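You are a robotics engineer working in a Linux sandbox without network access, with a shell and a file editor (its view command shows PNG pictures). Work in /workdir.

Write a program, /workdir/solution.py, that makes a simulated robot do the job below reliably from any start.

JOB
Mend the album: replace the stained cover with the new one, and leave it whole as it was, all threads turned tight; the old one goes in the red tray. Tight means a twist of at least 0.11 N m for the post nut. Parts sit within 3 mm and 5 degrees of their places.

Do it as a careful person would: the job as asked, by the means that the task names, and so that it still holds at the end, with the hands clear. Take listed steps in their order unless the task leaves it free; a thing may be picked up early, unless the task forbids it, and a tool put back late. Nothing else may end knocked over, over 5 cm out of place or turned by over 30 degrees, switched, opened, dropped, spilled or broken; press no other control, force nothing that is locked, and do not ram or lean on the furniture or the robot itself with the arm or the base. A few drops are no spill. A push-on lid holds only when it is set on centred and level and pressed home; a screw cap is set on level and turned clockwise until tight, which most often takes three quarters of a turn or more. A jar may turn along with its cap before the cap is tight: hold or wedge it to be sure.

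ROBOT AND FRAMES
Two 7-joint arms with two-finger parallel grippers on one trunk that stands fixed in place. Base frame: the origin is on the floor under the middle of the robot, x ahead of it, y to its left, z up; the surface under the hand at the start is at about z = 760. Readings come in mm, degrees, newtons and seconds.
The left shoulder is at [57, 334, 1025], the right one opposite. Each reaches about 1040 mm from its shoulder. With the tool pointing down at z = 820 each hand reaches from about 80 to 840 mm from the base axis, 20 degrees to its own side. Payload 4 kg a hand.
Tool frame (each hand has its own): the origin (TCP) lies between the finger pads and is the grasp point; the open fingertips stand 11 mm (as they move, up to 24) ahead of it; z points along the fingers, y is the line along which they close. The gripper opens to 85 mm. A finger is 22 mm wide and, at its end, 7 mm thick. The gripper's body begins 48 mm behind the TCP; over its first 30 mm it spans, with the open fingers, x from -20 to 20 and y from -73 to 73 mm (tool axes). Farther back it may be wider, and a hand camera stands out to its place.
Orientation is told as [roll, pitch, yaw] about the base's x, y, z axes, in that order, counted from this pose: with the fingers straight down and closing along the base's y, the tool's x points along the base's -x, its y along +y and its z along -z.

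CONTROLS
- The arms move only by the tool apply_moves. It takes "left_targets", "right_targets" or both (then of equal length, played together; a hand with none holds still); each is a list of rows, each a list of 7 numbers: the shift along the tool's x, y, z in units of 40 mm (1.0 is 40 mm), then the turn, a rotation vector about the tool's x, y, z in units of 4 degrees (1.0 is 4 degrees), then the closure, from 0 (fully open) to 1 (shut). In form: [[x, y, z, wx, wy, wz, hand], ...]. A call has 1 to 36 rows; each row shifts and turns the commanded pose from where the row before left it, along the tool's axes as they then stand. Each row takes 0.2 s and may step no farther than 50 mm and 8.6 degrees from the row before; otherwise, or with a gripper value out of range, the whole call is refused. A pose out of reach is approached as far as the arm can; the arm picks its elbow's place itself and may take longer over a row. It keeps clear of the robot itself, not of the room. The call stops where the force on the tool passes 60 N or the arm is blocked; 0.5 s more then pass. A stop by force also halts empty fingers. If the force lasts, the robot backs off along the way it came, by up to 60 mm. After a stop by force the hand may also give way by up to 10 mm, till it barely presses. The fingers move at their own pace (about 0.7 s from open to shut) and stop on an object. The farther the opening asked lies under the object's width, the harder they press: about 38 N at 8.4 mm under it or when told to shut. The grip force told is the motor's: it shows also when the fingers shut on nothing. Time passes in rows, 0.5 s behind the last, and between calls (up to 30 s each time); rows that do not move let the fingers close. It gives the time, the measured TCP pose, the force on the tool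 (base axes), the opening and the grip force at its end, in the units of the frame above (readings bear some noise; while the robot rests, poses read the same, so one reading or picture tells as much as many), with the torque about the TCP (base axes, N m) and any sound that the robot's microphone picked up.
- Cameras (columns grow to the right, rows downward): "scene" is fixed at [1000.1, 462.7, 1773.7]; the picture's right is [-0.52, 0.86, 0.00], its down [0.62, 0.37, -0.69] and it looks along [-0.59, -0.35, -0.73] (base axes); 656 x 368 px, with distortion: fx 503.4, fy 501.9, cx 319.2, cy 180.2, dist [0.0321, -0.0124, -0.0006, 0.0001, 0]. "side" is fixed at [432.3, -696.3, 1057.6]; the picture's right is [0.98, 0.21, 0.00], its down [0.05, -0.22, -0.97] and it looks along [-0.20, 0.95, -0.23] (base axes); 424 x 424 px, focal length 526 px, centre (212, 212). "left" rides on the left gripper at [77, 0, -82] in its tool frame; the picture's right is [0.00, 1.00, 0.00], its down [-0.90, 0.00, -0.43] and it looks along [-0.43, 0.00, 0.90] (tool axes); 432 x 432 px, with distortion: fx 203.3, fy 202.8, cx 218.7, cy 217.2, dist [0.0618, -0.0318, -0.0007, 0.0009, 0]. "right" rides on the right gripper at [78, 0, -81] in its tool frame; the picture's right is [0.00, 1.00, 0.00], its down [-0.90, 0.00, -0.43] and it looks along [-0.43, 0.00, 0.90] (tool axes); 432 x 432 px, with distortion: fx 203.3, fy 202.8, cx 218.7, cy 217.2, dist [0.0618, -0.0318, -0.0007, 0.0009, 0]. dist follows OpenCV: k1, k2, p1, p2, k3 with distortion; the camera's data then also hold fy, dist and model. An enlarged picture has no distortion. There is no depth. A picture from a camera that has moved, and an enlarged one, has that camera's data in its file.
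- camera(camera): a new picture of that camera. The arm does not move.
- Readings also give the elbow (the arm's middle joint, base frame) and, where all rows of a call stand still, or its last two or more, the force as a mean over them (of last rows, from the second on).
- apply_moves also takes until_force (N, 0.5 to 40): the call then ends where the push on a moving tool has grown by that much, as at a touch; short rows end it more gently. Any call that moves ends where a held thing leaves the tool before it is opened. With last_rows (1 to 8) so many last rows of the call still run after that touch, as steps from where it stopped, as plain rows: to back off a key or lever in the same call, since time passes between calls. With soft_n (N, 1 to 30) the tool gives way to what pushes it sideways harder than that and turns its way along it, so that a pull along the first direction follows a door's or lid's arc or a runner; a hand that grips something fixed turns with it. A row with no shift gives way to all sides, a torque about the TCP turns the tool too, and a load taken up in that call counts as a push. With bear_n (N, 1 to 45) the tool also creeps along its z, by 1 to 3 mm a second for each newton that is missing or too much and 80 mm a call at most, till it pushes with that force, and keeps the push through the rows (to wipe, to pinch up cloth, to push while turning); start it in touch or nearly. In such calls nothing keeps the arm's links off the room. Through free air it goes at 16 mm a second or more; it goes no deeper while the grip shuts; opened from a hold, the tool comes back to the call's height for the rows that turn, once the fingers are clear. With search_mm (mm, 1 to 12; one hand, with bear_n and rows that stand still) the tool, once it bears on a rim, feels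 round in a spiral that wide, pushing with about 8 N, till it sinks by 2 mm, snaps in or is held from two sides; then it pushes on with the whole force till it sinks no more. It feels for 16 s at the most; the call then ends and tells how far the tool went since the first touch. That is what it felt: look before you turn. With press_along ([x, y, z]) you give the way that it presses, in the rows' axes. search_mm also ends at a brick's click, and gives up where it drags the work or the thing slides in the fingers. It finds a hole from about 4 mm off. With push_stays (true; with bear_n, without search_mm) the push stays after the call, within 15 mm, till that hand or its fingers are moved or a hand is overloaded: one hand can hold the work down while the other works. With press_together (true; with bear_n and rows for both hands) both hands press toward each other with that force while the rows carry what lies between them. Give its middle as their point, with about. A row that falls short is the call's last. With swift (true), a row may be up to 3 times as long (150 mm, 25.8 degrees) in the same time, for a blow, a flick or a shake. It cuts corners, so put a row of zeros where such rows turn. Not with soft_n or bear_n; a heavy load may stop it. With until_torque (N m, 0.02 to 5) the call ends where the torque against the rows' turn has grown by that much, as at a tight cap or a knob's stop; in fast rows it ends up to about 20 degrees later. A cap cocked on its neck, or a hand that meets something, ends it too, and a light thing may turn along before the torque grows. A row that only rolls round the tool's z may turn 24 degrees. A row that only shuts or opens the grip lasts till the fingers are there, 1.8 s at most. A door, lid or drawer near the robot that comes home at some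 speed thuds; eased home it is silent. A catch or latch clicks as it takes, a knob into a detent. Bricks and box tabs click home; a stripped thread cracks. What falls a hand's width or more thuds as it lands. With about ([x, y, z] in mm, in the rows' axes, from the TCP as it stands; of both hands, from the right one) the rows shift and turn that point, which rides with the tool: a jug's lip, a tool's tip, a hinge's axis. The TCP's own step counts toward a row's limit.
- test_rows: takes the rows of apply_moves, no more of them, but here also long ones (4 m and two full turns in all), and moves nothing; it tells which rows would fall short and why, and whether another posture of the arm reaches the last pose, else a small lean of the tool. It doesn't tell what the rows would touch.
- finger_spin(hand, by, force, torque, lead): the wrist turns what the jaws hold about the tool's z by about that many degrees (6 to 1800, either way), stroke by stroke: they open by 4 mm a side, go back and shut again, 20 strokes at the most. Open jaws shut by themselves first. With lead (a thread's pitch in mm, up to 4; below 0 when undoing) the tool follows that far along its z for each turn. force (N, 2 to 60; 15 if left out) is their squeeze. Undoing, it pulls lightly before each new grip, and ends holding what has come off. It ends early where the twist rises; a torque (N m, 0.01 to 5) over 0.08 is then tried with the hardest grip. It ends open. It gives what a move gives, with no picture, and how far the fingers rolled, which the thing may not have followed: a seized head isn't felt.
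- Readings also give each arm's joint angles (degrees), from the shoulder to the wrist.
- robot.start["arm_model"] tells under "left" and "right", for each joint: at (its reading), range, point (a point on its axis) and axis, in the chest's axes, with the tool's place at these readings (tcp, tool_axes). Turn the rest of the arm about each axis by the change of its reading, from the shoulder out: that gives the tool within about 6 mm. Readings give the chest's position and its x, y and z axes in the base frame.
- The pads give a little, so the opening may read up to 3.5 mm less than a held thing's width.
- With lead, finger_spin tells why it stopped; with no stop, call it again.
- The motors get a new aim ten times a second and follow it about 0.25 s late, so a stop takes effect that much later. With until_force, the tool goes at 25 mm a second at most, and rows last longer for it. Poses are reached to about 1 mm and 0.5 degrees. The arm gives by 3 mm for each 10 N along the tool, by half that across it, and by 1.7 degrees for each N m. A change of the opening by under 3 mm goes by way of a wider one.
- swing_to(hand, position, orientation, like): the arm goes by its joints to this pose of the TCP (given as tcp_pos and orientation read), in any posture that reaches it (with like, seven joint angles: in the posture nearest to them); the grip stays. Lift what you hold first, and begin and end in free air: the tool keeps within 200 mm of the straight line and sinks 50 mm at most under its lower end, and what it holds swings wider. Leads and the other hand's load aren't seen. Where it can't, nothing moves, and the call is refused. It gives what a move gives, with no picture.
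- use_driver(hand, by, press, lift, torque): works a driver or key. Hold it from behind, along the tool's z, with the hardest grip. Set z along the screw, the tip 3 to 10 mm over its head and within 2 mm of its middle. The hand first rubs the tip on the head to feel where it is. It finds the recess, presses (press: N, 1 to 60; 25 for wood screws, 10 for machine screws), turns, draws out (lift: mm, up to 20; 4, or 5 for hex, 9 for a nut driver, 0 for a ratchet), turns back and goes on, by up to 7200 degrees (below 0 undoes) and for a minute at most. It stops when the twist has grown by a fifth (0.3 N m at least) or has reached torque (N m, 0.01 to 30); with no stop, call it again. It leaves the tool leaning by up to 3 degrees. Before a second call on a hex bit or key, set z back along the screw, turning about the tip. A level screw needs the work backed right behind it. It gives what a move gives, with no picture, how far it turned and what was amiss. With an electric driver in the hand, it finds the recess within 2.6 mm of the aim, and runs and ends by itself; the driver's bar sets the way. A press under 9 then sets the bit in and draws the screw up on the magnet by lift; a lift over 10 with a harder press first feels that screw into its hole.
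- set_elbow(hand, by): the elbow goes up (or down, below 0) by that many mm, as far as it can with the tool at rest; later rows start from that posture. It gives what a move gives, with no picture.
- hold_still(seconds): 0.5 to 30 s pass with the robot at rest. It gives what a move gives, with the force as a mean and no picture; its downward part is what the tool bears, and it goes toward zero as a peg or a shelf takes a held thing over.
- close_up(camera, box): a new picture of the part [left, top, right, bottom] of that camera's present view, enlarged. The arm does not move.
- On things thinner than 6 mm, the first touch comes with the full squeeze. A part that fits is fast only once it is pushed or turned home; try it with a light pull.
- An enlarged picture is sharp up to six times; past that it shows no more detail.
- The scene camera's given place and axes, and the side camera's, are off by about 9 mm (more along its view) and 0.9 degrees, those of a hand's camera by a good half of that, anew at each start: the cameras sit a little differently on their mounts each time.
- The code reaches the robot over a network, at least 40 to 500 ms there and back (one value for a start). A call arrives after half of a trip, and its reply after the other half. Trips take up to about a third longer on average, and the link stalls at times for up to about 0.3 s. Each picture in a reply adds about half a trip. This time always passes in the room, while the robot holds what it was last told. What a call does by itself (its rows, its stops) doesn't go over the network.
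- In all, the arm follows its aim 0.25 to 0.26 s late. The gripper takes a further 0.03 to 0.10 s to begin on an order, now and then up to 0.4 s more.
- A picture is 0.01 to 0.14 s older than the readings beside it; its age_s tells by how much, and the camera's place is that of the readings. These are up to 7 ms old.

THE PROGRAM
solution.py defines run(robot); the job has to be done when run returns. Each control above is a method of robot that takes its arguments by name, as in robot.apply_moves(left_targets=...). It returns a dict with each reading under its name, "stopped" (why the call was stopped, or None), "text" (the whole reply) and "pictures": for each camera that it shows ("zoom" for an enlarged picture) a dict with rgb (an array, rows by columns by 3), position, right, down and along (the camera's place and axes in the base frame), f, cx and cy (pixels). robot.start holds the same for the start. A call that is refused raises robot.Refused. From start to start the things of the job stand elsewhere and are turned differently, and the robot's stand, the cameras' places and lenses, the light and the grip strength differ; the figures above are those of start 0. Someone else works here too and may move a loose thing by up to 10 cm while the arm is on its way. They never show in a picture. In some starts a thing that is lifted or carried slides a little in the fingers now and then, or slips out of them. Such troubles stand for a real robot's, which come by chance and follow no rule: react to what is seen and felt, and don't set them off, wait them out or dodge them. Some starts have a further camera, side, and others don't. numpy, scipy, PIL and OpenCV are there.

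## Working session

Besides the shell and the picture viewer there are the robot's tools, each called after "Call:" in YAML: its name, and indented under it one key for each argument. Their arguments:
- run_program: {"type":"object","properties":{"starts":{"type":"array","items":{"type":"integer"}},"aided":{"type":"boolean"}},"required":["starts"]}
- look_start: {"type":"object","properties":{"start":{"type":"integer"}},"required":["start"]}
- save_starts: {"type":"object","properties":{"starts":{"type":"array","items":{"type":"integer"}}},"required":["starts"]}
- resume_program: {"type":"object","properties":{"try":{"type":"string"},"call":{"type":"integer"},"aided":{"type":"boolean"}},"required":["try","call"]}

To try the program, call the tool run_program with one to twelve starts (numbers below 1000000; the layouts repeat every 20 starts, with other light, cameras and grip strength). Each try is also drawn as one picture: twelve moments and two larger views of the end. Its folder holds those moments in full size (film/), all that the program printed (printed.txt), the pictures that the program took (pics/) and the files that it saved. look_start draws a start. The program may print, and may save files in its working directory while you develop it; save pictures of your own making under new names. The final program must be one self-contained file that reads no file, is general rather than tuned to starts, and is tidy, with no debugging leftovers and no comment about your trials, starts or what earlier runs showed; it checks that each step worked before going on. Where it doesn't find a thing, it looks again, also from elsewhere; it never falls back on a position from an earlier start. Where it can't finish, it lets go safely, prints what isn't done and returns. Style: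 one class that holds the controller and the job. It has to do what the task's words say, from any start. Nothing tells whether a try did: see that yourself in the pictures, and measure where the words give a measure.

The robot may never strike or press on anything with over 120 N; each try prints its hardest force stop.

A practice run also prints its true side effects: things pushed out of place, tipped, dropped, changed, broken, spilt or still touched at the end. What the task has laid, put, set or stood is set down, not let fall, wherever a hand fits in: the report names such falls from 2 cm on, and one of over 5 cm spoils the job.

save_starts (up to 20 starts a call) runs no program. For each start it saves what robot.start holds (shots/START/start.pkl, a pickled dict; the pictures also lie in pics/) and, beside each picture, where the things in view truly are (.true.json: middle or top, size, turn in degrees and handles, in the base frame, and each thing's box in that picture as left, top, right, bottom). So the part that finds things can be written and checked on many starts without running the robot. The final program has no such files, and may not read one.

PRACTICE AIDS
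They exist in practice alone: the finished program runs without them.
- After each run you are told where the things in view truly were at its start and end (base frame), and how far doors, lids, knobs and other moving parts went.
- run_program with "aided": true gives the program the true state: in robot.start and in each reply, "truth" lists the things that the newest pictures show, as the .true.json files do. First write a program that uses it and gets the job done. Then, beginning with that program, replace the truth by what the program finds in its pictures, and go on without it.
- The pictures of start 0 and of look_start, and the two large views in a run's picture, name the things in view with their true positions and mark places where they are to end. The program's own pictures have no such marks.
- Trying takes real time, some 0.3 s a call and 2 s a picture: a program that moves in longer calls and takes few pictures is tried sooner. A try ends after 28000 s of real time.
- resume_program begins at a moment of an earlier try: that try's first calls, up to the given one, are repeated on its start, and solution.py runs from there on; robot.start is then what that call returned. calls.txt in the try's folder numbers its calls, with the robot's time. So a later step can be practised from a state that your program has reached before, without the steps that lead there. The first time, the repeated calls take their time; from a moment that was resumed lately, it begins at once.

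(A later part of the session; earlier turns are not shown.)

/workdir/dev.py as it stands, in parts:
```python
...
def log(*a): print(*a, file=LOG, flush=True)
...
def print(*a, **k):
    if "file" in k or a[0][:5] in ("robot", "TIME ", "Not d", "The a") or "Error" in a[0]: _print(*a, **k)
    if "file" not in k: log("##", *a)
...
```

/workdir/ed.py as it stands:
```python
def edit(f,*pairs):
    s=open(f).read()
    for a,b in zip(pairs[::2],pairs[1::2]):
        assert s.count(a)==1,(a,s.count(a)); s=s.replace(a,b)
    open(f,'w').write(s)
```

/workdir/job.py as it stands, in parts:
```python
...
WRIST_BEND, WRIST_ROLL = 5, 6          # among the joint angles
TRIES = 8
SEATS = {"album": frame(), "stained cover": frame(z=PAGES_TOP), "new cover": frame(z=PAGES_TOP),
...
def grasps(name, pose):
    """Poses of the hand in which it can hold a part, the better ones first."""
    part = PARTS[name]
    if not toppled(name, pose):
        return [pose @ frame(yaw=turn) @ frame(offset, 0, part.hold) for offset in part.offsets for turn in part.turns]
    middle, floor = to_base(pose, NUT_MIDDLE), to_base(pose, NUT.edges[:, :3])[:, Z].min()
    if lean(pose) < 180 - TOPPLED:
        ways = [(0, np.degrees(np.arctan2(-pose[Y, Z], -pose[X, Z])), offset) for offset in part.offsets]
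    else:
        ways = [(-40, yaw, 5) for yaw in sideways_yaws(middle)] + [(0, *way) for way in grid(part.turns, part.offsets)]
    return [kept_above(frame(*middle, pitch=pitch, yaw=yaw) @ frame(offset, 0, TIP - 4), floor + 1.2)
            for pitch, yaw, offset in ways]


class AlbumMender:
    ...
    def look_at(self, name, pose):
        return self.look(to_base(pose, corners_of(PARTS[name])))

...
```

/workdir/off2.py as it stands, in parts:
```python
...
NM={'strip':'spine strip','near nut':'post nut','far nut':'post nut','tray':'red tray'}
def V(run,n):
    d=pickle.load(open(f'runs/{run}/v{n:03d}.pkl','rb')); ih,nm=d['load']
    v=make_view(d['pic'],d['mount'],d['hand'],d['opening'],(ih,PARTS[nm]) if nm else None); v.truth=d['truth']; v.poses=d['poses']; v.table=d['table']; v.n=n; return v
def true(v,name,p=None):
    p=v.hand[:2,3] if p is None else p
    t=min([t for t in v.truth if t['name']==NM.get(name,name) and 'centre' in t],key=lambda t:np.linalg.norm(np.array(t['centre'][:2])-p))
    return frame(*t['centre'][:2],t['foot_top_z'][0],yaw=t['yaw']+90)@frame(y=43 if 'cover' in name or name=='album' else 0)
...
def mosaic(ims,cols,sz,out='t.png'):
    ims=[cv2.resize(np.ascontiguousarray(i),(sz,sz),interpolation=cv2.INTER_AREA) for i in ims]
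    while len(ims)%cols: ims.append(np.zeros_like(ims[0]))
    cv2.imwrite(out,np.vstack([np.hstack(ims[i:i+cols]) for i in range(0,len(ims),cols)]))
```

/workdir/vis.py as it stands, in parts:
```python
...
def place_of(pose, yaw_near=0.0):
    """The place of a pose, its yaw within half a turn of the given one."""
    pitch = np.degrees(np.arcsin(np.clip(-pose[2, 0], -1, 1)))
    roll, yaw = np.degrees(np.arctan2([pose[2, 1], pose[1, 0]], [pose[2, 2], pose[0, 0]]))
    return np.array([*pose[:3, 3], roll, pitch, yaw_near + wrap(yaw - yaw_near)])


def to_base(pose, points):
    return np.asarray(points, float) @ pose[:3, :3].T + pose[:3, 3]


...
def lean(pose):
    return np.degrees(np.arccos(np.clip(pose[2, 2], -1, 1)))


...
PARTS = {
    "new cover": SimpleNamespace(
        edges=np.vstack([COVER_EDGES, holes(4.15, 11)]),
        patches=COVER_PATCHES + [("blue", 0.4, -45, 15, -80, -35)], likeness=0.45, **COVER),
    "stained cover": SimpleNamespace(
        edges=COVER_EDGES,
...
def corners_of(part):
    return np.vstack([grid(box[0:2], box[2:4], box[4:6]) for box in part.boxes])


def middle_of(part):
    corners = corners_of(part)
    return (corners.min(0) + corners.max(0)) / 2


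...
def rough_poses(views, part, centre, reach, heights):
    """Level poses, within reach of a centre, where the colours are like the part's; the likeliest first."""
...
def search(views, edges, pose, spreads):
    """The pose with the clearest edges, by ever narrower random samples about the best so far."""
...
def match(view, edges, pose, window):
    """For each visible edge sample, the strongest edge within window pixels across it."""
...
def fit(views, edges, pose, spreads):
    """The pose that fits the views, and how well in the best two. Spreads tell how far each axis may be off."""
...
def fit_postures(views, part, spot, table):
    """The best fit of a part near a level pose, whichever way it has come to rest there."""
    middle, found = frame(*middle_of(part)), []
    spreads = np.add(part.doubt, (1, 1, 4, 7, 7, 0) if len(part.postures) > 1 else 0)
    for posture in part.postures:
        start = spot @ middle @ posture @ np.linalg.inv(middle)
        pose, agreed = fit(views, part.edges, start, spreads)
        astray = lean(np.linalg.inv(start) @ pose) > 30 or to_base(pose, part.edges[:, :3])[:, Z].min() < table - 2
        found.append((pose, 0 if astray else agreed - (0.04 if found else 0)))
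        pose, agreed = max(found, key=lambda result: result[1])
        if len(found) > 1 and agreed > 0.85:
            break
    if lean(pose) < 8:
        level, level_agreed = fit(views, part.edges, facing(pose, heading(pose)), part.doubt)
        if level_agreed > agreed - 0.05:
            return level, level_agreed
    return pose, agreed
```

Call:
run_program:
  starts: [200,201,202,203,204,205,206,207,208,209]
  aided: true

```text
start 200: the program ran to its end; ended at 610 s after 270 calls; force stops 0; side effects: none; picture: runs/026_start200/film.png
truly, at the start (base frame, mm): album middle [430.0, 85.0, 784.0], turned -113.0 degrees; new cover middle [362.0, 274.0, 777.0], turned -99.0 degrees; spine strip middle [447.0, 125.0, 796.0], turned -113.0 degrees; post nut middle [409.0, 141.0, 805.0], turned -113.0 degrees; post nut middle [486.0, 108.0, 805.0], turned -113.0 degrees; stained cover middle [430.0, 85.0, 787.0], turned -113.0 degrees; red tray top [377.0, -120.0, 764.0], turned -90.0 degrees; red tray middle [377.0, -120.0, 771.0], turned -90.0 degrees; cover rest middle [362.0, 274.0, 766.0], turned -9.0 degrees; blank board middle [615.0, -30.0, 761.0], turned 2.0 degrees; cover board middle [615.0, 220.0, 761.0], turned -87.0 degrees; blank board middle [620.0, 70.0, 761.0], turned -3.0 degrees; bone folder middle [725.0, 288.0, 763.0], turned -82.0 degrees; pencil middle [745.0, 0.0, 764.0], turned 82.0 degrees
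truly, at the end (base frame, mm): album middle [425.0, 73.0, 784.0], turned -107.0 degrees; new cover middle [362.0, 274.0, 777.0], turned -99.0 degrees; spine strip middle [492.0, 268.0, 763.0], turned 150.0 degrees; post nut middle [477.0, 176.0, 766.0], turned 168.0 degrees; post nut middle [524.0, 176.0, 766.0], turned 110.0 degrees; stained cover middle [425.0, 73.0, 787.0], turned -107.0 degrees; red tray top [377.0, -120.0, 764.0], turned -90.0 degrees; cover board middle [615.0, 220.0, 761.0], turned -87.0 degrees; cover rest middle [362.0, 274.0, 766.0], turned -9.0 degrees; bone folder middle [725.0, 288.0, 763.0], turned -82.0 degrees; blank board middle [620.0, 70.0, 761.0], turned -3.0 degrees; eraser middle [730.0, 160.0, 766.0], turned -70.0 degrees; ruler middle [795.0, 100.0, 761.0], turned -88.0 degrees; blank board middle [615.0, -30.0, 761.0], turned 2.0 degrees; pencil middle [745.0, 0.0, 764.0], turned 82.0 degrees; red thread tail middle [608.0, -571.0, 763.0]
truly, parts that move: lamp switch turns from -12 (shut) to 12 (open) degrees: 12 at the start, 12 to 12 on the way, 12 at the end
robot ok True
robot time 609.3 real 1065 views 62 calls 194

start 201: the program ran to its end; ended at 588 s after 259 calls; force stops 0; side effects: none; picture: runs/026_start201/film.png
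truly, at the start (base frame, mm): album middle [528.0, 35.0, 784.0], turned -85.0 degrees; new cover middle [447.0, 220.0, 777.0], turned -82.0 degrees; spine strip middle [524.0, 78.0, 796.0], turned -85.0 degrees; post nut middle [482.0, 74.0, 805.0], turned -85.0 degrees; post nut middle [565.0, 82.0, 805.0], turned -85.0 degrees; stained cover middle [528.0, 35.0, 787.0], turned -85.0 degrees; red tray top [477.0, -170.0, 764.0], turned -90.0 degrees; red tray middle [477.0, -170.0, 771.0], turned -90.0 degrees; blank board middle [715.0, -80.0, 761.0], turned 2.0 degrees; blank board middle [720.0, 20.0, 761.0], turned -3.0 degrees; cover board middle [715.0, 170.0, 761.0], turned -87.0 degrees; pencil middle [845.0, -50.0, 764.0], turned 82.0 degrees; red thread end middle [854.0, -262.0, 763.0]; thread roll middle [902.0, -227.0, 783.0], turned -78.0 degrees
truly, at the end (base frame, mm): album middle [521.0, 24.0, 784.0], turned -76.0 degrees; new cover middle [447.0, 220.0, 777.0], turned -82.0 degrees; spine strip middle [595.0, 157.0, 763.0], turned -150.0 degrees; post nut middle [519.0, 136.0, 766.0], turned -126.0 degrees; post nut middle [459.0, 132.0, 766.0], turned -126.0 degrees; stained cover middle [521.0, 24.0, 787.0], turned -76.0 degrees; red tray top [477.0, -170.0, 764.0], turned -90.0 degrees; cover board middle [715.0, 170.0, 761.0], turned -87.0 degrees; blank board middle [720.0, 20.0, 761.0], turned -3.0 degrees; bone folder middle [825.0, 238.0, 763.0], turned -82.0 degrees; eraser middle [830.0, 110.0, 766.0], turned -70.0 degrees; blank board middle [715.0, -80.0, 761.0], turned 2.0 degrees; ruler middle [895.0, 50.0, 761.0], turned -88.0 degrees; pencil middle [845.0, -50.0, 764.0], turned 82.0 degrees; red tray middle [477.0, -170.0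, 771.0], turned -90.0 degrees
robot ok True
robot time 587.6 real 1038 views 61 calls 185

start 202: the program ran to its end; ended at 585 s after 289 calls; force stops 0; side effects: none; picture: runs/026_start202/film.png
truly, at the start (base frame, mm): album middle [388.0, 83.0, 784.0], turned -55.0 degrees; new cover middle [431.0, 265.0, 777.0], turned -68.0 degrees; spine strip middle [363.0, 118.0, 796.0], turned -55.0 degrees; post nut middle [329.0, 94.0, 805.0], turned -55.0 degrees; post nut middle [398.0, 142.0, 805.0], turned -55.0 degrees; stained cover middle [388.0, 83.0, 787.0], turned -55.0 degrees; red tray top [377.0, -120.0, 764.0], turned -90.0 degrees; red tray middle [377.0, -120.0, 771.0], turned -90.0 degrees; cover board middle [615.0, 220.0, 761.0], turned -87.0 degrees; blank board middle [615.0, -30.0, 761.0], turned 2.0 degrees; bone folder middle [725.0, 288.0, 763.0], turned -82.0 degrees; blank board middle [620.0, 70.0, 761.0], turned -3.0 degrees
truly, at the end (base frame, mm): album middle [385.0, 77.0, 784.0], turned -46.0 degrees; new cover middle [431.0, 265.0, 777.0], turned -68.0 degrees; spine strip middle [519.0, 169.0, 763.0], turned -15.0 degrees; post nut middle [324.0, 164.0, 766.0], turned -60.0 degrees; post nut middle [329.0, 228.0, 766.0], turned -150.0 degrees; stained cover middle [384.0, 76.0, 787.0], turned -47.0 degrees; red tray top [377.0, -120.0, 764.0], turned -90.0 degrees; cover board middle [615.0, 220.0, 761.0], turned -87.0 degrees; blank board middle [620.0, 70.0, 761.0], turned -3.0 degrees; eraser middle [730.0, 160.0, 766.0], turned -70.0 degrees; bone folder middle [725.0, 288.0, 763.0], turned -82.0 degrees; blank board middle [615.0, -30.0, 761.0], turned 2.0 degrees; ruler middle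 [795.0, 100.0, 761.0], turned -88.0 degrees; pencil middle [745.0, 0.0, 764.0], turned 82.0 degrees; red tray middle [377.0, -120.0, 771.0], turned -90.0 degrees; red thread tail middle [608.0, -571.0, 763.0]
robot ok True
robot time 583.9 real 1107 views 69 calls 215

start 203: the program ran to its end; ended at 852 s after 368 calls; force stops 0; side effects: none; picture: runs/026_start203/film.png
truly, at the start (base frame, mm): album middle [488.0, -36.0, 784.0], turned -104.0 degrees; new cover middle [545.0, 131.0, 777.0], turned -105.0 degrees; spine strip middle [499.0, 6.0, 796.0], turned -104.0 degrees; post nut middle [458.0, 16.0, 805.0], turned -104.0 degrees; post nut middle [540.0, -4.0, 805.0], turned -104.0 degrees; stained cover middle [488.0, -36.0, 787.0], turned -104.0 degrees; red tray top [477.0, -220.0, 764.0], turned -90.0 degrees; red tray middle [477.0, -220.0, 771.0], turned -90.0 degrees; cover rest middle [545.0, 131.0, 766.0], turned -15.0 degrees; blank board middle [715.0, -130.0, 761.0], turned 2.0 degrees
truly, at the end (base frame, mm): album middle [485.0, -37.0, 784.0], turned -97.0 degrees; new cover middle [543.0, 133.0, 777.0], turned -105.0 degrees; spine strip middle [409.0, 123.0, 770.0], turned -63.0 degrees; post nut middle [432.0, 93.0, 766.0], turned 115.0 degrees; post nut middle [614.0, -61.0, 766.0], turned 144.0 degrees; stained cover middle [485.0, -37.0, 787.0], turned -97.0 degrees; red tray top [477.0, -220.0, 764.0], turned -90.0 degrees; cover rest middle [545.0, 131.0, 766.0], turned -15.0 degrees; cover board middle [715.0, 120.0, 761.0], turned -87.0 degrees; blank board middle [720.0, -30.0, 761.0], turned -3.0 degrees; bone folder middle [825.0, 188.0, 763.0], turned -82.0 degrees; eraser middle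 [830.0, 60.0, 766.0], turned -70.0 degrees; blank board middle [715.0, -130.0, 761.0], turned 2.0 degrees; red tray middle [477.0, -220.0, 771.0], turned -90.0 degrees
robot ok False
robot time 851.3 real 1466 views 96 calls 267

start 204: the program ran to its end; ended at 472 s after 218 calls; force stops 0; side effects: none; picture: runs/026_start204/film.png
truly, at the start (base frame, mm): album middle [374.0, 111.0, 784.0], turned -84.0 degrees; new cover middle [333.0, 252.0, 777.0], turned -92.0 degrees; spine strip middle [370.0, 154.0, 796.0], turned -84.0 degrees; post nut middle [328.0, 150.0, 805.0], turned -84.0 degrees; post nut middle [411.0, 158.0, 805.0], turned -84.0 degrees; stained cover middle [374.0, 111.0, 787.0], turned -84.0 degrees; red tray top [377.0, -120.0, 764.0], turned -90.0 degrees; red tray middle [377.0, -120.0, 771.0], turned -90.0 degrees; blank board middle [615.0, -30.0, 761.0], turned 2.0 degrees; cover board middle [615.0, 220.0, 761.0], turned -87.0 degrees; blank board middle [620.0, 70.0, 761.0], turned -3.0 degrees; bone folder middle [725.0, 288.0, 763.0], turned -82.0 degrees
truly, at the end (base frame, mm): album middle [385.0, 105.0, 784.0], turned -72.0 degrees; new cover middle [333.0, 252.0, 777.0], turned -92.0 degrees; spine strip middle [420.0, 3.0, 763.0], turned -75.0 degrees; post nut middle [457.0, 219.0, 766.0], turned -126.0 degrees; post nut middle [491.0, 152.0, 766.0], turned 144.0 degrees; stained cover middle [385.0, 105.0, 787.0], turned -72.0 degrees; red tray top [377.0, -120.0, 764.0], turned -90.0 degrees; red tray middle [377.0, -120.0, 771.0], turned -90.0 degrees; blank board middle [615.0, -30.0, 761.0], turned 2.0 degrees; blank board middle [620.0, 70.0, 761.0], turned -3.0 degrees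; cover board middle [615.0, 220.0, 761.0], turned -87.0 degrees; pencil middle [745.0, 0.0, 764.0], turned 82.0 degrees; eraser middle [730.0, 160.0, 766.0], turned -70.0 degrees; ruler middle [795.0, 100.0, 761.0], turned -88.0 degrees; red thread end middle [754.0, -212.0, 763.0]; bone folder middle [725.0, 288.0, 763.0], turned -82.0 degrees
robot ok True
robot time 471.2 real 884 views 48 calls 168

start 205: the program ran to its end; ended at 499 s after 234 calls; force stops 0; side effects: none; picture: runs/026_start205/film.png
truly, at the start (base frame, mm): album middle [412.0, 16.0, 784.0], turned -125.0 degrees; new cover middle [378.0, 227.0, 777.0], turned -101.0 degrees; spine strip middle [436.0, 52.0, 796.0], turned -125.0 degrees; post nut middle [402.0, 76.0, 805.0], turned -125.0 degrees; post nut middle [471.0, 28.0, 805.0], turned -125.0 degrees; stained cover middle [412.0, 16.0, 787.0], turned -125.0 degrees; red tray top [377.0, -170.0, 764.0], turned -90.0 degrees; red tray middle [377.0, -170.0, 771.0], turned -90.0 degrees; blank board middle [615.0, -80.0, 761.0], turned 2.0 degrees; blank board middle [620.0, 20.0, 761.0], turned -3.0 degrees; cover board middle [615.0, 170.0, 761.0], turned -87.0 degrees; red thread end middle [754.0, -262.0, 763.0]; pencil middle [745.0, -50.0, 764.0], turned 82.0 degrees; thread roll middle [802.0, -227.0, 783.0], turned -78.0 degrees; bone folder middle [725.0, 238.0, 763.0], turned -82.0 degrees; eraser middle [730.0, 110.0, 766.0], turned -70.0 degrees
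truly, at the end (base frame, mm): album middle [408.0, 8.0, 784.0], turned -120.0 degrees; new cover middle [378.0, 227.0, 777.0], turned -101.0 degrees; spine strip middle [489.0, 156.0, 763.0], turned -60.0 degrees; post nut middle [468.0, 100.0, 766.0], turned 168.0 degrees; post nut middle [512.0, 92.0, 766.0], turned 93.0 degrees; stained cover middle [408.0, 8.0, 787.0], turned -120.0 degrees; red tray top [377.0, -170.0, 764.0], turned -90.0 degrees; cover board middle [615.0, 170.0, 761.0], turned -87.0 degrees; blank board middle [620.0, 20.0, 761.0], turned -3.0 degrees; bone folder middle [725.0, 238.0, 763.0], turned -82.0 degrees; eraser middle [730.0, 110.0, 766.0], turned -70.0 degrees; blank board middle [615.0, -80.0, 761.0], turned 2.0 degrees; ruler middle [795.0, 50.0, 761.0], turned -88.0 degrees; pencil middle [745.0, -50.0, 764.0], turned 82.0 degrees; red tray middle [377.0, -170.0, 771.0], turned -90.0 degrees; red thread tail middle [608.0, -621.0, 763.0]
robot ok True
robot time 498.2 real 951 views 55 calls 175

start 206: the program ran to its end; ended at 688 s after 287 calls; force stops 0; side effects: none; picture: runs/026_start206/film.png
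truly, at the start (base frame, mm): album middle [385.0, 77.0, 784.0], turned -87.0 degrees; new cover middle [341.0, 215.0, 777.0], turned -94.0 degrees; spine strip middle [383.0, 120.0, 796.0], turned -87.0 degrees; post nut middle [341.0, 118.0, 805.0], turned -87.0 degrees; post nut middle [425.0, 122.0, 805.0], turned -87.0 degrees; stained cover middle [385.0, 77.0, 787.0], turned -87.0 degrees; red tray top [377.0, -120.0, 764.0], turned -90.0 degrees; red tray middle [377.0, -120.0, 771.0], turned -90.0 degrees; blank board middle [615.0, -30.0, 761.0], turned 2.0 degrees; blank board middle [620.0, 70.0, 761.0], turned -3.0 degrees; cover board middle [615.0, 220.0, 761.0], turned -87.0 degrees; pencil middle [745.0, 0.0, 764.0], turned 82.0 degrees; red thread end middle [754.0, -212.0, 763.0]; bone folder middle [725.0, 288.0, 763.0], turned -82.0 degrees
truly, at the end (base frame, mm): album middle [389.0, 80.0, 784.0], turned -80.0 degrees; new cover middle [341.0, 215.0, 777.0], turned -94.0 degrees; spine strip middle [471.0, 255.0, 763.0], turned -150.0 degrees; post nut middle [452.0, 196.0, 766.0], turned 144.0 degrees; post nut middle [501.0, 144.0, 766.0], turned 159.0 degrees; stained cover middle [389.0, 80.0, 787.0], turned -80.0 degrees; red tray top [377.0, -120.0, 764.0], turned -90.0 degrees; cover board middle [615.0, 220.0, 761.0], turned -87.0 degrees; bone folder middle [725.0, 288.0, 763.0], turned -82.0 degrees; blank board middle [620.0, 70.0, 761.0], turned -3.0 degrees; eraser middle [730.0, 160.0, 766.0], turned -70.0 degrees; blank board middle [615.0, -30.0, 761.0], turned 2.0 degrees; curved needle middle [548.0, -549.0, 763.0], turned 84.0 degrees; ruler middle [795.0, 100.0, 761.0], turned -88.0 degrees; red thread tail middle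 [608.0, -571.0, 763.0]; red thread middle [618.0, -551.0, 763.0]
robot ok True
robot time 686.8 real 1207 views 66 calls 208

start 207: the program ran to its end; ended at 658 s after 279 calls; force stops 0; side effects: none; picture: runs/026_start207/film.png
truly, at the start (base frame, mm): album middle [418.0, 113.0, 784.0], turned -102.0 degrees; new cover middle [449.0, 291.0, 777.0], turned -66.0 degrees; spine strip middle [426.0, 156.0, 796.0], turned -102.0 degrees; post nut middle [385.0, 164.0, 805.0], turned -102.0 degrees; post nut middle [468.0, 147.0, 805.0], turned -102.0 degrees; stained cover middle [418.0, 113.0, 787.0], turned -102.0 degrees; red tray top [427.0, -70.0, 764.0], turned -90.0 degrees; red tray middle [427.0, -70.0, 771.0], turned -90.0 degrees; cover board middle [665.0, 270.0, 761.0], turned -87.0 degrees; blank board middle [665.0, 20.0, 761.0], turned 2.0 degrees; blank board middle [670.0, 120.0, 761.0], turned -3.0 degrees; bone folder middle [775.0, 338.0, 763.0], turned -82.0 degrees
truly, at the end (base frame, mm): album middle [417.0, 106.0, 784.0], turned -94.0 degrees; new cover middle [449.0, 291.0, 777.0], turned -66.0 degrees; spine strip middle [569.0, 359.0, 763.0], turned 15.0 degrees; post nut middle [490.0, 205.0, 766.0], turned -142.0 degrees; post nut middle [542.0, 179.0, 766.0], turned 160.0 degrees; stained cover middle [417.0, 106.0, 787.0], turned -94.0 degrees; red tray top [427.0, -70.0, 764.0], turned -90.0 degrees; cover board middle [665.0, 270.0, 761.0], turned -87.0 degrees; bone folder middle [775.0, 338.0, 763.0], turned -82.0 degrees; eraser middle [780.0, 210.0, 766.0], turned -70.0 degrees; blank board middle [670.0, 120.0, 761.0], turned -3.0 degrees; ruler middle [845.0, 150.0, 761.0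], turned -88.0 degrees; blank board middle [665.0, 20.0, 761.0], turned 2.0 degrees; curved needle middle [598.0, -499.0, 763.0], turned 84.0 degrees; pencil middle [795.0, 50.0, 764.0], turned 82.0 degrees; lamp switch middle [990.0, 400.0, 792.0], turned to 12.0 degrees (shut -12.0, open 12.0)
truly, parts that move: lamp switch turns from -12 (shut) to 12 (open) degrees: 12 at the start, 12 to 12 on the way, 12 at the end
robot ok True
robot time 657.1 real 1140 views 77 calls 199

start 208: the program ran to its end; ended at 646 s after 296 calls; force stops 0; side effects: none; picture: runs/026_start208/film.png
truly, at the start (base frame, mm): album middle [419.0, 64.0, 784.0], turned -92.0 degrees; new cover middle [375.0, 227.0, 777.0], turned -118.0 degrees; spine strip middle [420.0, 107.0, 796.0], turned -92.0 degrees; post nut middle [378.0, 109.0, 805.0], turned -92.0 degrees; post nut middle [462.0, 105.0, 805.0], turned -92.0 degrees; stained cover middle [419.0, 64.0, 787.0], turned -92.0 degrees; red tray top [377.0, -170.0, 764.0], turned -90.0 degrees; cover rest middle [375.0, 227.0, 766.0], turned -28.0 degrees; cover board middle [615.0, 170.0, 761.0], turned -87.0 degrees; red tray middle [377.0, -170.0, 771.0], turned -90.0 degrees; bone folder middle [725.0, 238.0, 763.0], turned -82.0 degrees; blank board middle [615.0, -80.0, 761.0], turned 2.0 degrees; blank board middle [620.0, 20.0, 761.0], turned -3.0 degrees; eraser middle [730.0, 110.0, 766.0], turned -70.0 degrees; pencil middle [745.0, -50.0, 764.0], turned 82.0 degrees; lamp post middle [944.0, 342.0, 1115.0], turned to 0.0 degrees (shut 0.0, open 60.0)
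truly, at the end (base frame, mm): album middle [415.0, 53.0, 784.0], turned -81.0 degrees; new cover middle [375.0, 227.0, 777.0], turned -118.0 degrees; spine strip middle [504.0, 287.0, 763.0], turned -105.0 degrees; post nut middle [489.0, 162.0, 766.0], turned -126.0 degrees; post nut middle [509.0, 208.0, 766.0], turned -141.0 degrees; stained cover middle [415.0, 52.0, 787.0], turned -81.0 degrees; red tray top [377.0, -170.0, 764.0], turned -90.0 degrees; cover board middle [615.0, 170.0, 761.0], turned -87.0 degrees; cover rest middle [375.0, 227.0, 766.0], turned -28.0 degrees; bone folder middle [725.0, 238.0, 763.0], turned -82.0 degrees; eraser middle [730.0, 110.0, 766.0], turned -70.0 degrees; blank board middle [620.0, 20.0, 761.0], turned -3.0 degrees; ruler middle [795.0, 50.0, 761.0], turned -88.0 degrees; blank board middle [615.0, -80.0, 761.0], turned 2.0 degrees; pencil middle [745.0, -50.0, 764.0], turned 82.0 degrees; lamp switch middle [940.0, 300.0, 792.0], turned to 12.0 degrees (shut -12.0, open 12.0)
truly, parts that move: lamp post turns from 0 (shut) to 60 (open) degrees: 0 at the start, 0 to 0 on the way, 0 at the end; lamp switch turns from -12 (shut) to 12 (open) degrees: 12 at the start, 12 to 12 on the way, 12 at the end
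robot ok True
robot time 645.3 real 1112 views 69 calls 222

start 209: the program ran to its end; ended at 483 s after 203 calls; force stops 0; side effects: none; picture: runs/026_start209/film.png
truly, at the start (base frame, mm): album middle [500.0, -34.0, 784.0], turned -110.0 degrees; new cover middle [489.0, 159.0, 777.0], turned -91.0 degrees; spine strip middle [515.0, 6.0, 796.0], turned -110.0 degrees; post nut middle [475.0, 21.0, 805.0], turned -110.0 degrees; post nut middle [554.0, -8.0, 805.0], turned -110.0 degrees; stained cover middle [500.0, -34.0, 787.0], turned -110.0 degrees; red tray top [477.0, -220.0, 764.0], turned -90.0 degrees; red tray middle [477.0, -220.0, 771.0], turned -90.0 degrees; blank board middle [715.0, -130.0, 761.0], turned 2.0 degrees; blank board middle [720.0, -30.0, 761.0], turned -3.0 degrees; cover board middle [715.0, 120.0, 761.0], turned -87.0 degrees
truly, at the end (base frame, mm): album middle [488.0, -44.0, 784.0], turned -99.0 degrees; new cover middle [489.0, 159.0, 777.0], turned -91.0 degrees; spine strip middle [619.0, 112.0, 763.0], turned 15.0 degrees; post nut middle [526.0, 66.0, 766.0], turned -164.0 degrees; post nut middle [592.0, 41.0, 766.0], turned -141.0 degrees; stained cover middle [488.0, -44.0, 787.0], turned -99.0 degrees; red tray top [477.0, -220.0, 764.0], turned -90.0 degrees; cover board middle [715.0, 120.0, 761.0], turned -87.0 degrees; blank board middle [720.0, -30.0, 761.0], turned -3.0 degrees; bone folder middle [825.0, 188.0, 763.0], turned -82.0 degrees; eraser middle [830.0, 60.0, 766.0], turned -70.0 degrees; blank board middle [715.0, -130.0, 761.0], turned 2.0 degrees; ruler middle [895.0, 0.0, 761.0], turned -88.0 degrees; pencil middle [845.0, -100.0, 764.0], turned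 82.0 degrees; red tray middle [477.0, -220.0, 771.0], turned -90.0 degrees; tool pot middle [1050.0, 140.0, 809.0], turned -90.0 degrees
robot ok True
robot time 481.6 real 951 views 48 calls 153
```

```bash
cd /workdir && for s in 200 201 202 203 204 205 206 207 208 209; do echo "== $s $(head -1 runs/026_start$s/log.txt | cut -c1-10)"; grep -nE "^## |STATE" runs/026_start$s/log.txt | sed -E "s/\('post nut[^)]*\),? ?//g; s/\('album[^)]*\),? ?//g" | cut -c1-130; done
```

```text
== 200 layout 2 [
122:   STATE stood [('spine str', [411.0, 10.0, 788.0], -19.0, 2), ]
146:## robot ok True
147:   STATE end [('spine str', [492.0, 268.0, 763.0], 150.0, 0), ]
148:## robot time 609.3 real 1065 views 62 calls 194
== 201 layout 1 [
122:   STATE stood [('spine str', [408.0, 32.0, 769.0], -32.0, 90), ]
137:## The strip stands on edge; laying it flat.
153:## robot ok True
154:   STATE end [('spine str', [595.0, 157.0, 763.0], -150.0, 180), ]
155:## robot time 587.6 real 1038 views 61 calls 185
== 202 layout 7 [
113:## Trouble: INJECTED drop of the strip at [476. 155. 842.].
129:## Trouble: INJECTED drop of the strip at [425. 140. 843.].
146:## Trouble: INJECTED drop of the strip at [359. 300. 843.].
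166:## robot ok True
167:   STATE end [('spine str', [519.0, 169.0, 763.0], -15.0, 0), ]
168:## robot time 583.9 real 1107 views 69 calls 215
== 203 layout 14 
112:## Trouble: INJECTED drop of the strip at [490.   4. 844.].
130:## Trouble: INJECTED drop of the strip at [488.   4. 842.].
149:## Trouble: INJECTED drop of the strip at [437. 164. 842.].
165:## Trouble: the fingers have not caught the strip.
181:## Trouble: the fingers have not caught the strip.
197:## Trouble: the fingers have not caught the strip.
213:## Trouble: the fingers have not caught the strip.
227:## Trouble: the strip is no longer under the hand.
229:## robot ok False
230:   STATE end [('spine str', [409.0, 123.0, 770.0], -63.0, 8), ]
231:## robot time 851.3 real 1466 views 96 calls 267
== 204 layout 7 [
116:## robot ok True
117:   STATE end [('spine str', [420.0, 3.0, 763.0], -75.0, 0), ]
118:## robot time 471.2 real 884 views 48 calls 168
== 205 layout 14 
112:## Trouble: INJECTED drop of the strip at [429.  45. 844.].
132:## robot ok True
133:   STATE end [('spine str', [489.0, 156.0, 763.0], -60.0, 0), ]
134:## robot time 498.2 real 951 views 55 calls 175
== 206 layout 2 [
122:   STATE stood [('spine str', [396.0, 5.0, 763.0], 104.0, 180), ]
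137:## No room at the strip; pulling it clear.
156:## robot ok True
157:   STATE end [('spine str', [471.0, 255.0, 763.0], -150.0, 180), ]
158:## robot time 686.8 real 1207 views 66 calls 208
== 207 layout 7 [
96:## Trouble: the far nut slipped out of the fingers.
140:## robot ok True
141:   STATE end [('spine str', [569.0, 359.0, 763.0], 15.0, 0), ]
142:## robot time 657.1 real 1140 views 77 calls 199
== 208 layout 12 
112:## Trouble: INJECTED drop of the strip at [409.  95. 843.].
128:## Trouble: INJECTED drop of the strip at [409.  96. 843.].
144:## Trouble: INJECTED drop of the strip at [408.  95. 843.].
164:## robot ok True
165:   STATE end [('spine str', [504.0, 287.0, 763.0], -105.0, 0), ]
166:## robot time 645.3 real 1112 views 69 calls 222
== 209 layout 9 [
116:## robot ok True
117:   STATE end [('spine str', [619.0, 112.0, 763.0], 15.0, 0), ]
118:## robot time 481.6 real 951 views 48 calls 153
```

```bash
cd /workdir && ./lg 026_start203 147 231
```

```text
 play t=608.1 6 {uforce: 2.5} [489.4 5.5 817.8 0.1 0.1 -6.8] F[0.0, 0.1, -0.6] T0.01 op 25.5 
 set_down [] t=611.5
## Trouble: INJECTED drop of the strip at [437. 164. 842.].
let_go [] t=615.8
take_off [strip] t=618.4
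 free_spots [strip] t=618.4
 spot [431.4 184. 760.1 60. ]
 fit v[62] stained cover q=0.99 [489.4 5.4 782.2 -6.8] err [-0.7 -0.3 0.7] yaw 0.2
 examine [strip] t=626.9
 fit v[63, 64, 65, 66] strip q=0.95 [454.3 111.3 775.1 34.1] err [0.3 0.3 0.1] yaw 1.1 tilt 3
 examine -> True
 pick [strip] t=640.5
 best_grasp [strip] t=640.5
 clearance 4.0 [454.3 111.3 800.3 34.1]
 play t=655.5 10 {uforce: 4} [454.7 111.7 817.3 -0.3 -0. 34.1] F[-0.3, 0.5, -0.1] T-0.01 op 25.2 
 fit v[67] strip q=0.87 [453.4 110.5 777.1 33. ] err [-0.6 -0.5 2.1] yaw 0.0 tilt 3
 settle 0.8 n=3 [-0.13, 0.01, 0.02, 0.3, -0.1, 0.23]
 play t=663.0 6 {uforce: 2.5} [453.3 110.3 802.5 -0.3 0.1 32.7] F[0.0, 0.4, -0.1] T0.0 op 25.2 
## Trouble: the fingers have not caught the strip.
let_go [] t=664.3
take_off [strip] t=667.8
 free_spots [strip] t=667.8
 spot [431.4 184. 760.1 60. ]
 fit v[69] stained cover q=1.00 [489.4 5.1 782.1 -6.8] err [-0.7 -0.6 0.6] yaw 0.2
 examine [strip] t=675.9
 fit v[70, 71, 72, 73] strip q=0.98 [453.6 112.8 775.2 33.2] err [0.6 0.8 0.2] yaw 0.2 tilt 3
 examine -> True
 pick [strip] t=689.3
 best_grasp [strip] t=689.3
 clearance 4.0 [453.6 112.8 800.4 33.2]
 play t=705.1 10 {uforce: 4} [454.1 112.4 817.7 0.2 0. 33.5] F[0.1, -0.2, 0.1] T-0.01 op 26.2 
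 fit v[74] strip q=0.88 [452.3 112. 776.9 33. ] err [-0.7 0. 1.9] yaw -0.0 tilt 3
 settle 0.8 n=2 [-0.15, -0.56, 0.51, -0.1, 0.0, -0.02]
 play t=710.8 6 {uforce: 2.5} [452. 112.7 803.2 0.2 -0. 33. ] F[0.7, 0.6, 0.2] T0.03 op 26.2 
## Trouble: the fingers have not caught the strip.
let_go [] t=712.1
take_off [strip] t=715.7
 free_spots [strip] t=715.7
 spot [431.4 188. 760.1 60. ]
 fit v[76] stained cover q=1.00 [489.5 5.4 782. -6.8] err [-0.6 -0.3 0.5] yaw 0.2
 examine [strip] t=724.0
 fit v[77, 78, 79, 80] strip q=0.94 [451.1 115.7 774.7 33.4] err [0.1 0.7 0.7] yaw 0.4 tilt 3
 examine -> True
 pick [strip] t=737.9
 best_grasp [strip] t=737.9
 clearance 4.0 [451.1 115.7 799.9 33.4]
 play t=753.7 10 {uforce: 4} [449.8 117.2 817.2 0. 0.2 33.2] F[-0.6, 0.4, -0.4] T0.03 op 26.6 
 fit v[81] strip q=0.93 [449.7 114.8 776.8 33.2] err [-1.3 -0.2 2.8] yaw 0.2 tilt 3
 settle 0.8 n=1 [-0.5, 0.28, -0.66, 0.1, -0.2, 0.01]
 play t=758.8 6 {uforce: 2.5} [450.5 114.3 802.3 -0.1 0.2 33.2] F[-0.1, -0.2, -0.4] T-0.01 op 26.6 
## Trouble: the fingers have not caught the strip.
let_go [] t=760.1
take_off [strip] t=763.9
 free_spots [strip] t=763.9
 spot [431.4 196. 760.1 60. ]
 fit v[83] stained cover q=1.00 [489.5 5.3 782.2 -6.8] err [-0.6 -0.4 0.7] yaw 0.2
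 examine [strip] t=772.1
 fit v[84, 85, 86, 87] strip q=0.99 [447.7 121.5 774.7 31.2] err [0.7 0.5 0.7] yaw 0.2 tilt 3
 examine -> True
 pick [strip] t=785.9
 best_grasp [strip] t=785.9
 clearance 4.0 [447.7 121.5 799.9 31.2]
 play t=801.6 10 {uforce: 4} [448.2 120.4 818.5 0.1 0.1 31.2] F[0.8, 0.0, 0.2] T0.05 op 25.6 
 fit v[88] strip q=0.81 [446.2 120.7 776.8 31. ] err [-0.8 -0.3 2.8] yaw 0.0 tilt 3
 settle 0.8 n=1 [0.44, 0.19, -0.25, -0.1, -0.1, -0.15]
 play t=805.9 6 {uforce: 2.5} [446.6 120.7 801.8 0.1 0.1 31.2] F[-0.7, 0.8, -0.5] T-0.03 op 25.6 
## Trouble: the fingers have not caught the strip.
let_go [] t=808.0
take_off [strip] t=811.5
 free_spots [strip] t=811.5
 spot [431.4 220. 760.1 60. ]
 fit v[90] stained cover q=1.00 [489.4 5.2 782. -6.8] err [-0.7 -0.5 0.5] yaw 0.2
 examine [strip] t=820.0
 fit v[91, 92, 93, 94] strip q=1.00 [442.7 132.5 770.1 0. -8.2 24.2] err [4.3 -1.7 0.1] yaw 1.2 tilt 11 lean 8
 examine -> True
 pick [strip] t=834.0
 best_grasp [strip] t=834.0
 clearance 4.0 [480. 149.2 801.5 0. -8.2 24.2]
 play t=848.2 10 {uforce: 4} [476.6 147.6 818.7 0.1 -8.1 23.9] F[0.5, -0.3, 0.2] T0.0 op 26.2 
 fit v[95] strip q=0.51 [443.2 140.9 774.2 -0.5 -8.2 27.7] err [33.8 17.7 7.2] yaw 0.7 tilt 8 lean 8
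## Trouble: the strip is no longer under the hand.
let_go [] t=848.2
## robot ok False
 STATE end [(album, [485.0, -37.0, 784.0], -97.0, 0), (spine str, [409.0, 123.0, 770.0], -63.0, 8), (post nut, [432.0, 93.0, 766.0], 115.0, 0), (post 
## robot time 851.3 real 1466 views 96 calls 267
```

```bash
cd /workdir && cat > t12.py <<'EOF'
from off2 import *
vs=[V('026_start203',n) for n in (63,65,67,74,91,93,95,96)]
mosaic([(v.rgb*255).astype('u1')[:,:,::-1] for v in vs],4,400)
for n in (63,67,70,91,95,96):
    v=V('026_start203',n); print(n,[(t['name'],t['centre'],t.get('yaw'),t.get('tilt'),t.get('foot_top_z')) for t in v.truth if t['name'] in('spine strip','post nut') and 'centre' in t])
EOF
python t12.py; grep -n "op " runs/026_start203/log.txt | sed -n '1,3p' | cut -c1-150; grep -n -i "opening" runs/026_start203/calls.txt | head -3; sed -n 255,262p runs/026_start203/calls.txt | cut -c1-250
```

```text
63 [('spine strip', [454.0, 111.0, 778.0], -57.0, 3, [772.0, 783.0]), ('post nut', [428.0, 99.0, 766.0], 144.0, 0, [760.0, 773.0]), ('post nut', [614.0, -61.0, 766.0], 144.0, 0, [760.0, 773.0])]
67 [('spine strip', [454.0, 111.0, 778.0], -57.0, 3, [772.0, 783.0]), ('post nut', [428.0, 99.0, 766.0], 144.0, 0, [760.0, 773.0]), ('post nut', [614.0, -61.0, 766.0], 144.0, 0, [760.0, 773.0])]
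70 [('spine strip', [453.0, 112.0, 778.0], -57.0, 3, [772.0, 783.0]), ('post nut', [428.0, 99.0, 766.0], 144.0, 0, [760.0, 773.0]), ('post nut', [614.0, -61.0, 766.0], 144.0, 0, [760.0, 773.0])]
91 [('spine strip', [438.0, 134.0, 773.0], -67.0, 11, [760.0, 786.0]), ('post nut', [432.0, 93.0, 766.0], 115.0, 0, [760.0, 773.0]), ('post nut', [614.0, -61.0, 766.0], 144.0, 0, [760.0, 773.0])]
95 [('spine strip', [409.0, 123.0, 770.0], -63.0, 8, [760.0, 781.0]), ('post nut', [432.0, 93.0, 766.0], 115.0, 0, [760.0, 773.0]), ('post nut', [614.0, -61.0, 766.0], 144.0, 0, [760.0, 773.0])]
96 [('spine strip', [409.0, 123.0, 770.0], -63.0, 8, [760.0, 781.0]), ('post nut', [432.0, 93.0, 766.0], 115.0, 0, [760.0, 773.0]), ('post nut', [614.0, -61.0, 766.0], 144.0, 0, [760.0, 773.0])]
10:      play t=26.5 52 {'until_force': 2.5} [482.5  59.5 784.1   0.2  -0.2  74.6] F[0.5, -0.7, 1.0] T-0.02 op 0.0 es on the row's line, as far along 
11:      play t=28.2 5 {'bear_n': 3} [482.6  59.5 784.1   0.1  -0.2  74.6] F[-0.58, 0.83, 2.79] T0.01 op 0.0  
32:      play t=135.0 5 {'until_force': 4} [458.9  15.9 845.4   0.    0.  -19.8] F[0.7, -1.3, 0.2] T-0.01 op 28.4  
255 623.2 s apply_moves
256 623.5 s close_up
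257 626.9 s apply_moves
258 627.1 s close_up
259 629.1 s apply_moves
260 631.1 s apply_moves
261 631.5 s close_up
262 634.0 s apply_moves
```

View /workdir/t.png

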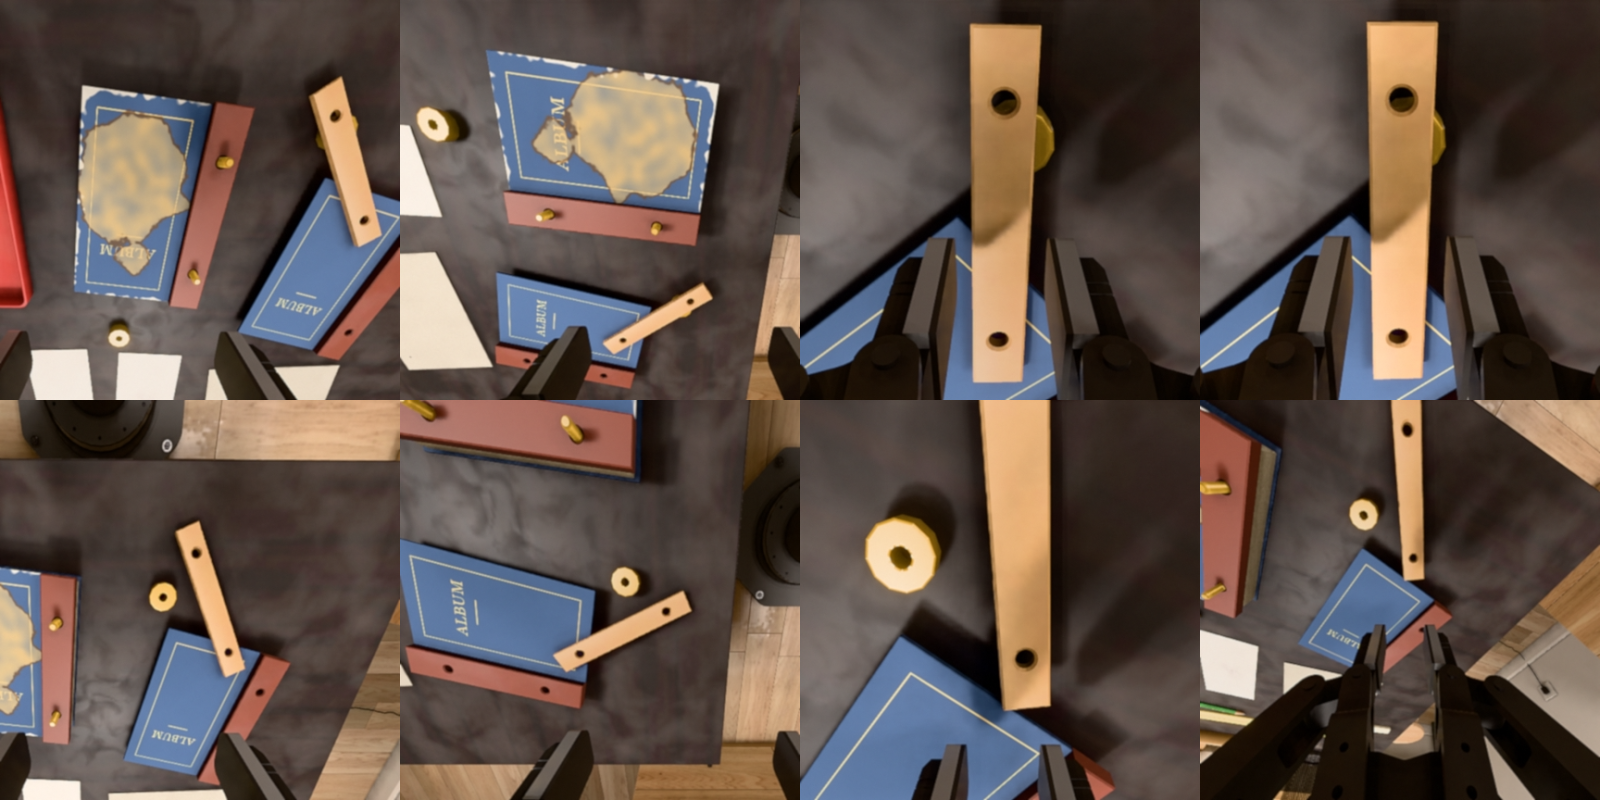

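```bash
cd /workdir && cat > t13.py <<'EOF'
from ed import edit
edit('vis.py','''    if lean(pose) < 8:
        level, level_agreed''','''    if lean(pose) < 8 and np.ptp(to_base(pose, corners_of(part) * (1, 1, 0))[:, Z]) < 4.5:
        level, level_agreed''')
edit('job.py','''        part = PARTS[name]
        pose, agreed = fit([self.look_at(name, self.poses[name])], part.edges, self.poses[name], part.doubt)
''','''        part, last = PARTS[name], self.poses[name]
        spreads = np.multiply(part.doubt, (1, 1, 0, 0, 0, 1))   # one picture tells neither height nor lean
        pose, agreed = fit([self.look_at(name, last)], part.edges, last, spreads)
''')
edit('job.py','TRIES = 8','TRIES = 10')
EOF
python t13.py; cat > t14.py <<'EOF'
from off2 import *
import re,sys
def go(run,ns,name,nx):
    vs=[V(run,n) for n in ns]; part=PARTS[name]; t=true(vs[0],name)
    c=np.array([x for x in vs[0].truth if x['name']==NM.get(name,name) and 'centre' in x][0]['centre'])
    sp=rough_poses(vs,part,t[:3,3],110,vs[0].table+np.arange(0,48,6))[0]
    p,q=fit_postures(vs,part,sp,vs[0].table); s=f"{run} {name} q={q:.2f} {place_of(p)} err {to_base(p,middle_of(part))-c}"
    if nx:
        v=V(run,nx); p2,q2=fit([v],part.edges,p,np.multiply(part.doubt,(1,1,0,0,0,1)))
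        c=np.array([x for x in v.truth if x['name']==NM.get(name,name) and 'centre' in x][0]['centre']); s+=f" then q={q2:.2f} err {to_base(p2,middle_of(part))-c}"
    print(s,flush=True)
go('026_start203',[63,64,65,66],'strip',67); go('026_start203',[77,78,79,80],'strip',81); go('026_start203',[84,85,86,87],'strip',88)
for s in (200,201,202,204,205,208):
    l=[x for x in open(f'runs/026_start{s}/log.txt') if re.search(r'fit v\[\d+, .*\] new cover',x)][0]
    go(f'026_start{s}',eval(re.search(r'v(\[.*?\])',l)[1]),'new cover',0)
EOF
time python t14.py
```

```text
026_start203 strip q=0.95 [454.31 111.31 775.1    0.    -0.    34.15] err [0.31 0.31 0.1 ] then q=0.80 err [-0.41 -0.33  0.1 ]
026_start203 strip q=0.94 [451.08 115.72 774.68   0.    -0.    33.38] err [0.08 0.72 0.68] then q=0.77 err [0.55 0.95 0.68]
026_start203 strip q=0.99 [447.72 121.55 774.74   0.    -0.    31.19] err [0.72 0.55 0.74] then q=0.78 err [0.92 0.78 0.74]
026_start200 new cover q=0.99 [368.64 316.47 771.62   0.    -0.    -8.74] err [ 0.1  -0.03  0.12]
026_start201 new cover q=1.00 [440.36 261.84 771.84   0.    -0.     8.26] err [-0.46 -0.72  0.34]
026_start202 new cover q=1.00 [414.67 305.16 771.7    0.    -0.    21.81] err [-0.35  0.24  0.2 ]
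026_start204 new cover q=0.99 [334.61 294.27 772.06   0.    -0.    -2.17] err [-0.02 -0.7   0.56]
026_start205 new cover q=0.99 [386.01 268.89 771.88   0.    -0.   -10.31] err [ 0.32 -0.42  0.38]
026_start208 new cover q=0.99 [395.48 264.69 771.61   0.    -0.   -27.63] err [ 0.54 -0.4   0.11]
real	1m52.232s
user	1m51.066s
sys	0m1.172s
```

```bash
cd /workdir && cat > t15.py <<'EOF'
import glob,re,numpy as np,collections
d=collections.defaultdict(list)
for f in glob.glob('runs/02[126]_*/log.txt'):
    top=''
    for l in open(f):
        if l[0]!=' ' and l[0]!='#': top=l.split()[0]
        m=re.match(r"\s*fit v\[(\d+)\] (new cover|stained cover|strip) q=([\d.]+) \[(.*?)\] moved \[(.*?)\] err \[(.*?)\]",l)
        if m and float(m[3])>.62:
            mv=np.array(m[5].split(),float); er=np.array(m[6].split(),float)
            if abs(mv[3:5]).max()<.05 and top!='get_ready': d[m[2],top].append((mv[2],er[2],er[2]-mv[2]))
for k,v in sorted(d.items()):
    v=np.array(v); print(k,len(v),'moved',np.percentile(v[:,0],[0,5,50,95,100]).round(1),'err after',np.percentile(v[:,1],[0,50,100]).round(1),'before',np.percentile(v[:,2],[0,50,100]).round(1))
EOF
python t15.py
```

```text
('new cover', 'check_album') 14 moved [-0.9 -0.6 -0.3  0.   0.1] err after [-0.4  0.1  0.5] before [0.2 0.4 0.5]
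('new cover', 'put_on') 70 moved [-1.1 -0.7 -0.1  0.3  0.6] err after [-0.2  0.2  1. ] before [-0.1  0.4  1.2]
('new cover', 'screw_on') 69 moved [-1.1 -0.7 -0.2  0.3  0.8] err after [-0.8  0.1  1.2] before [0.2 0.3 0.5]
('stained cover', 'discard') 67 moved [-2.2 -1.4  0.   0.3  0.4] err after [-0.7  0.2  0.9] before [-0.3  0.4  2.1]
('stained cover', 'free_spots') 3 moved [-0.3 -0.3 -0.1  0.1  0.1] err after [0.1 0.3 0.5] before [0.4 0.4 0.4]
('stained cover', 'take_off') 158 moved [-0.8 -0.4 -0.1  0.3  0.7] err after [-0.5  0.3  1. ] before [0.2 0.4 0.6]
('strip', 'free_spots') 6 moved [-0.9 -0.7  0.1  0.8  0.9] err after [-1.  -0.   0.4] before [-1.  -0.1  0.1]
('strip', 'put_on') 62 moved [-2.2 -1.   0.   0.6  2. ] err after [-1.1  0.2  0.7] before [-1.8  0.2  1.2]
('strip', 'take_off') 112 moved [-2.5 -0.8  0.1  0.8  2.2] err after [-0.9  0.1  2.8] before [-0.8  0.   2.8]
```

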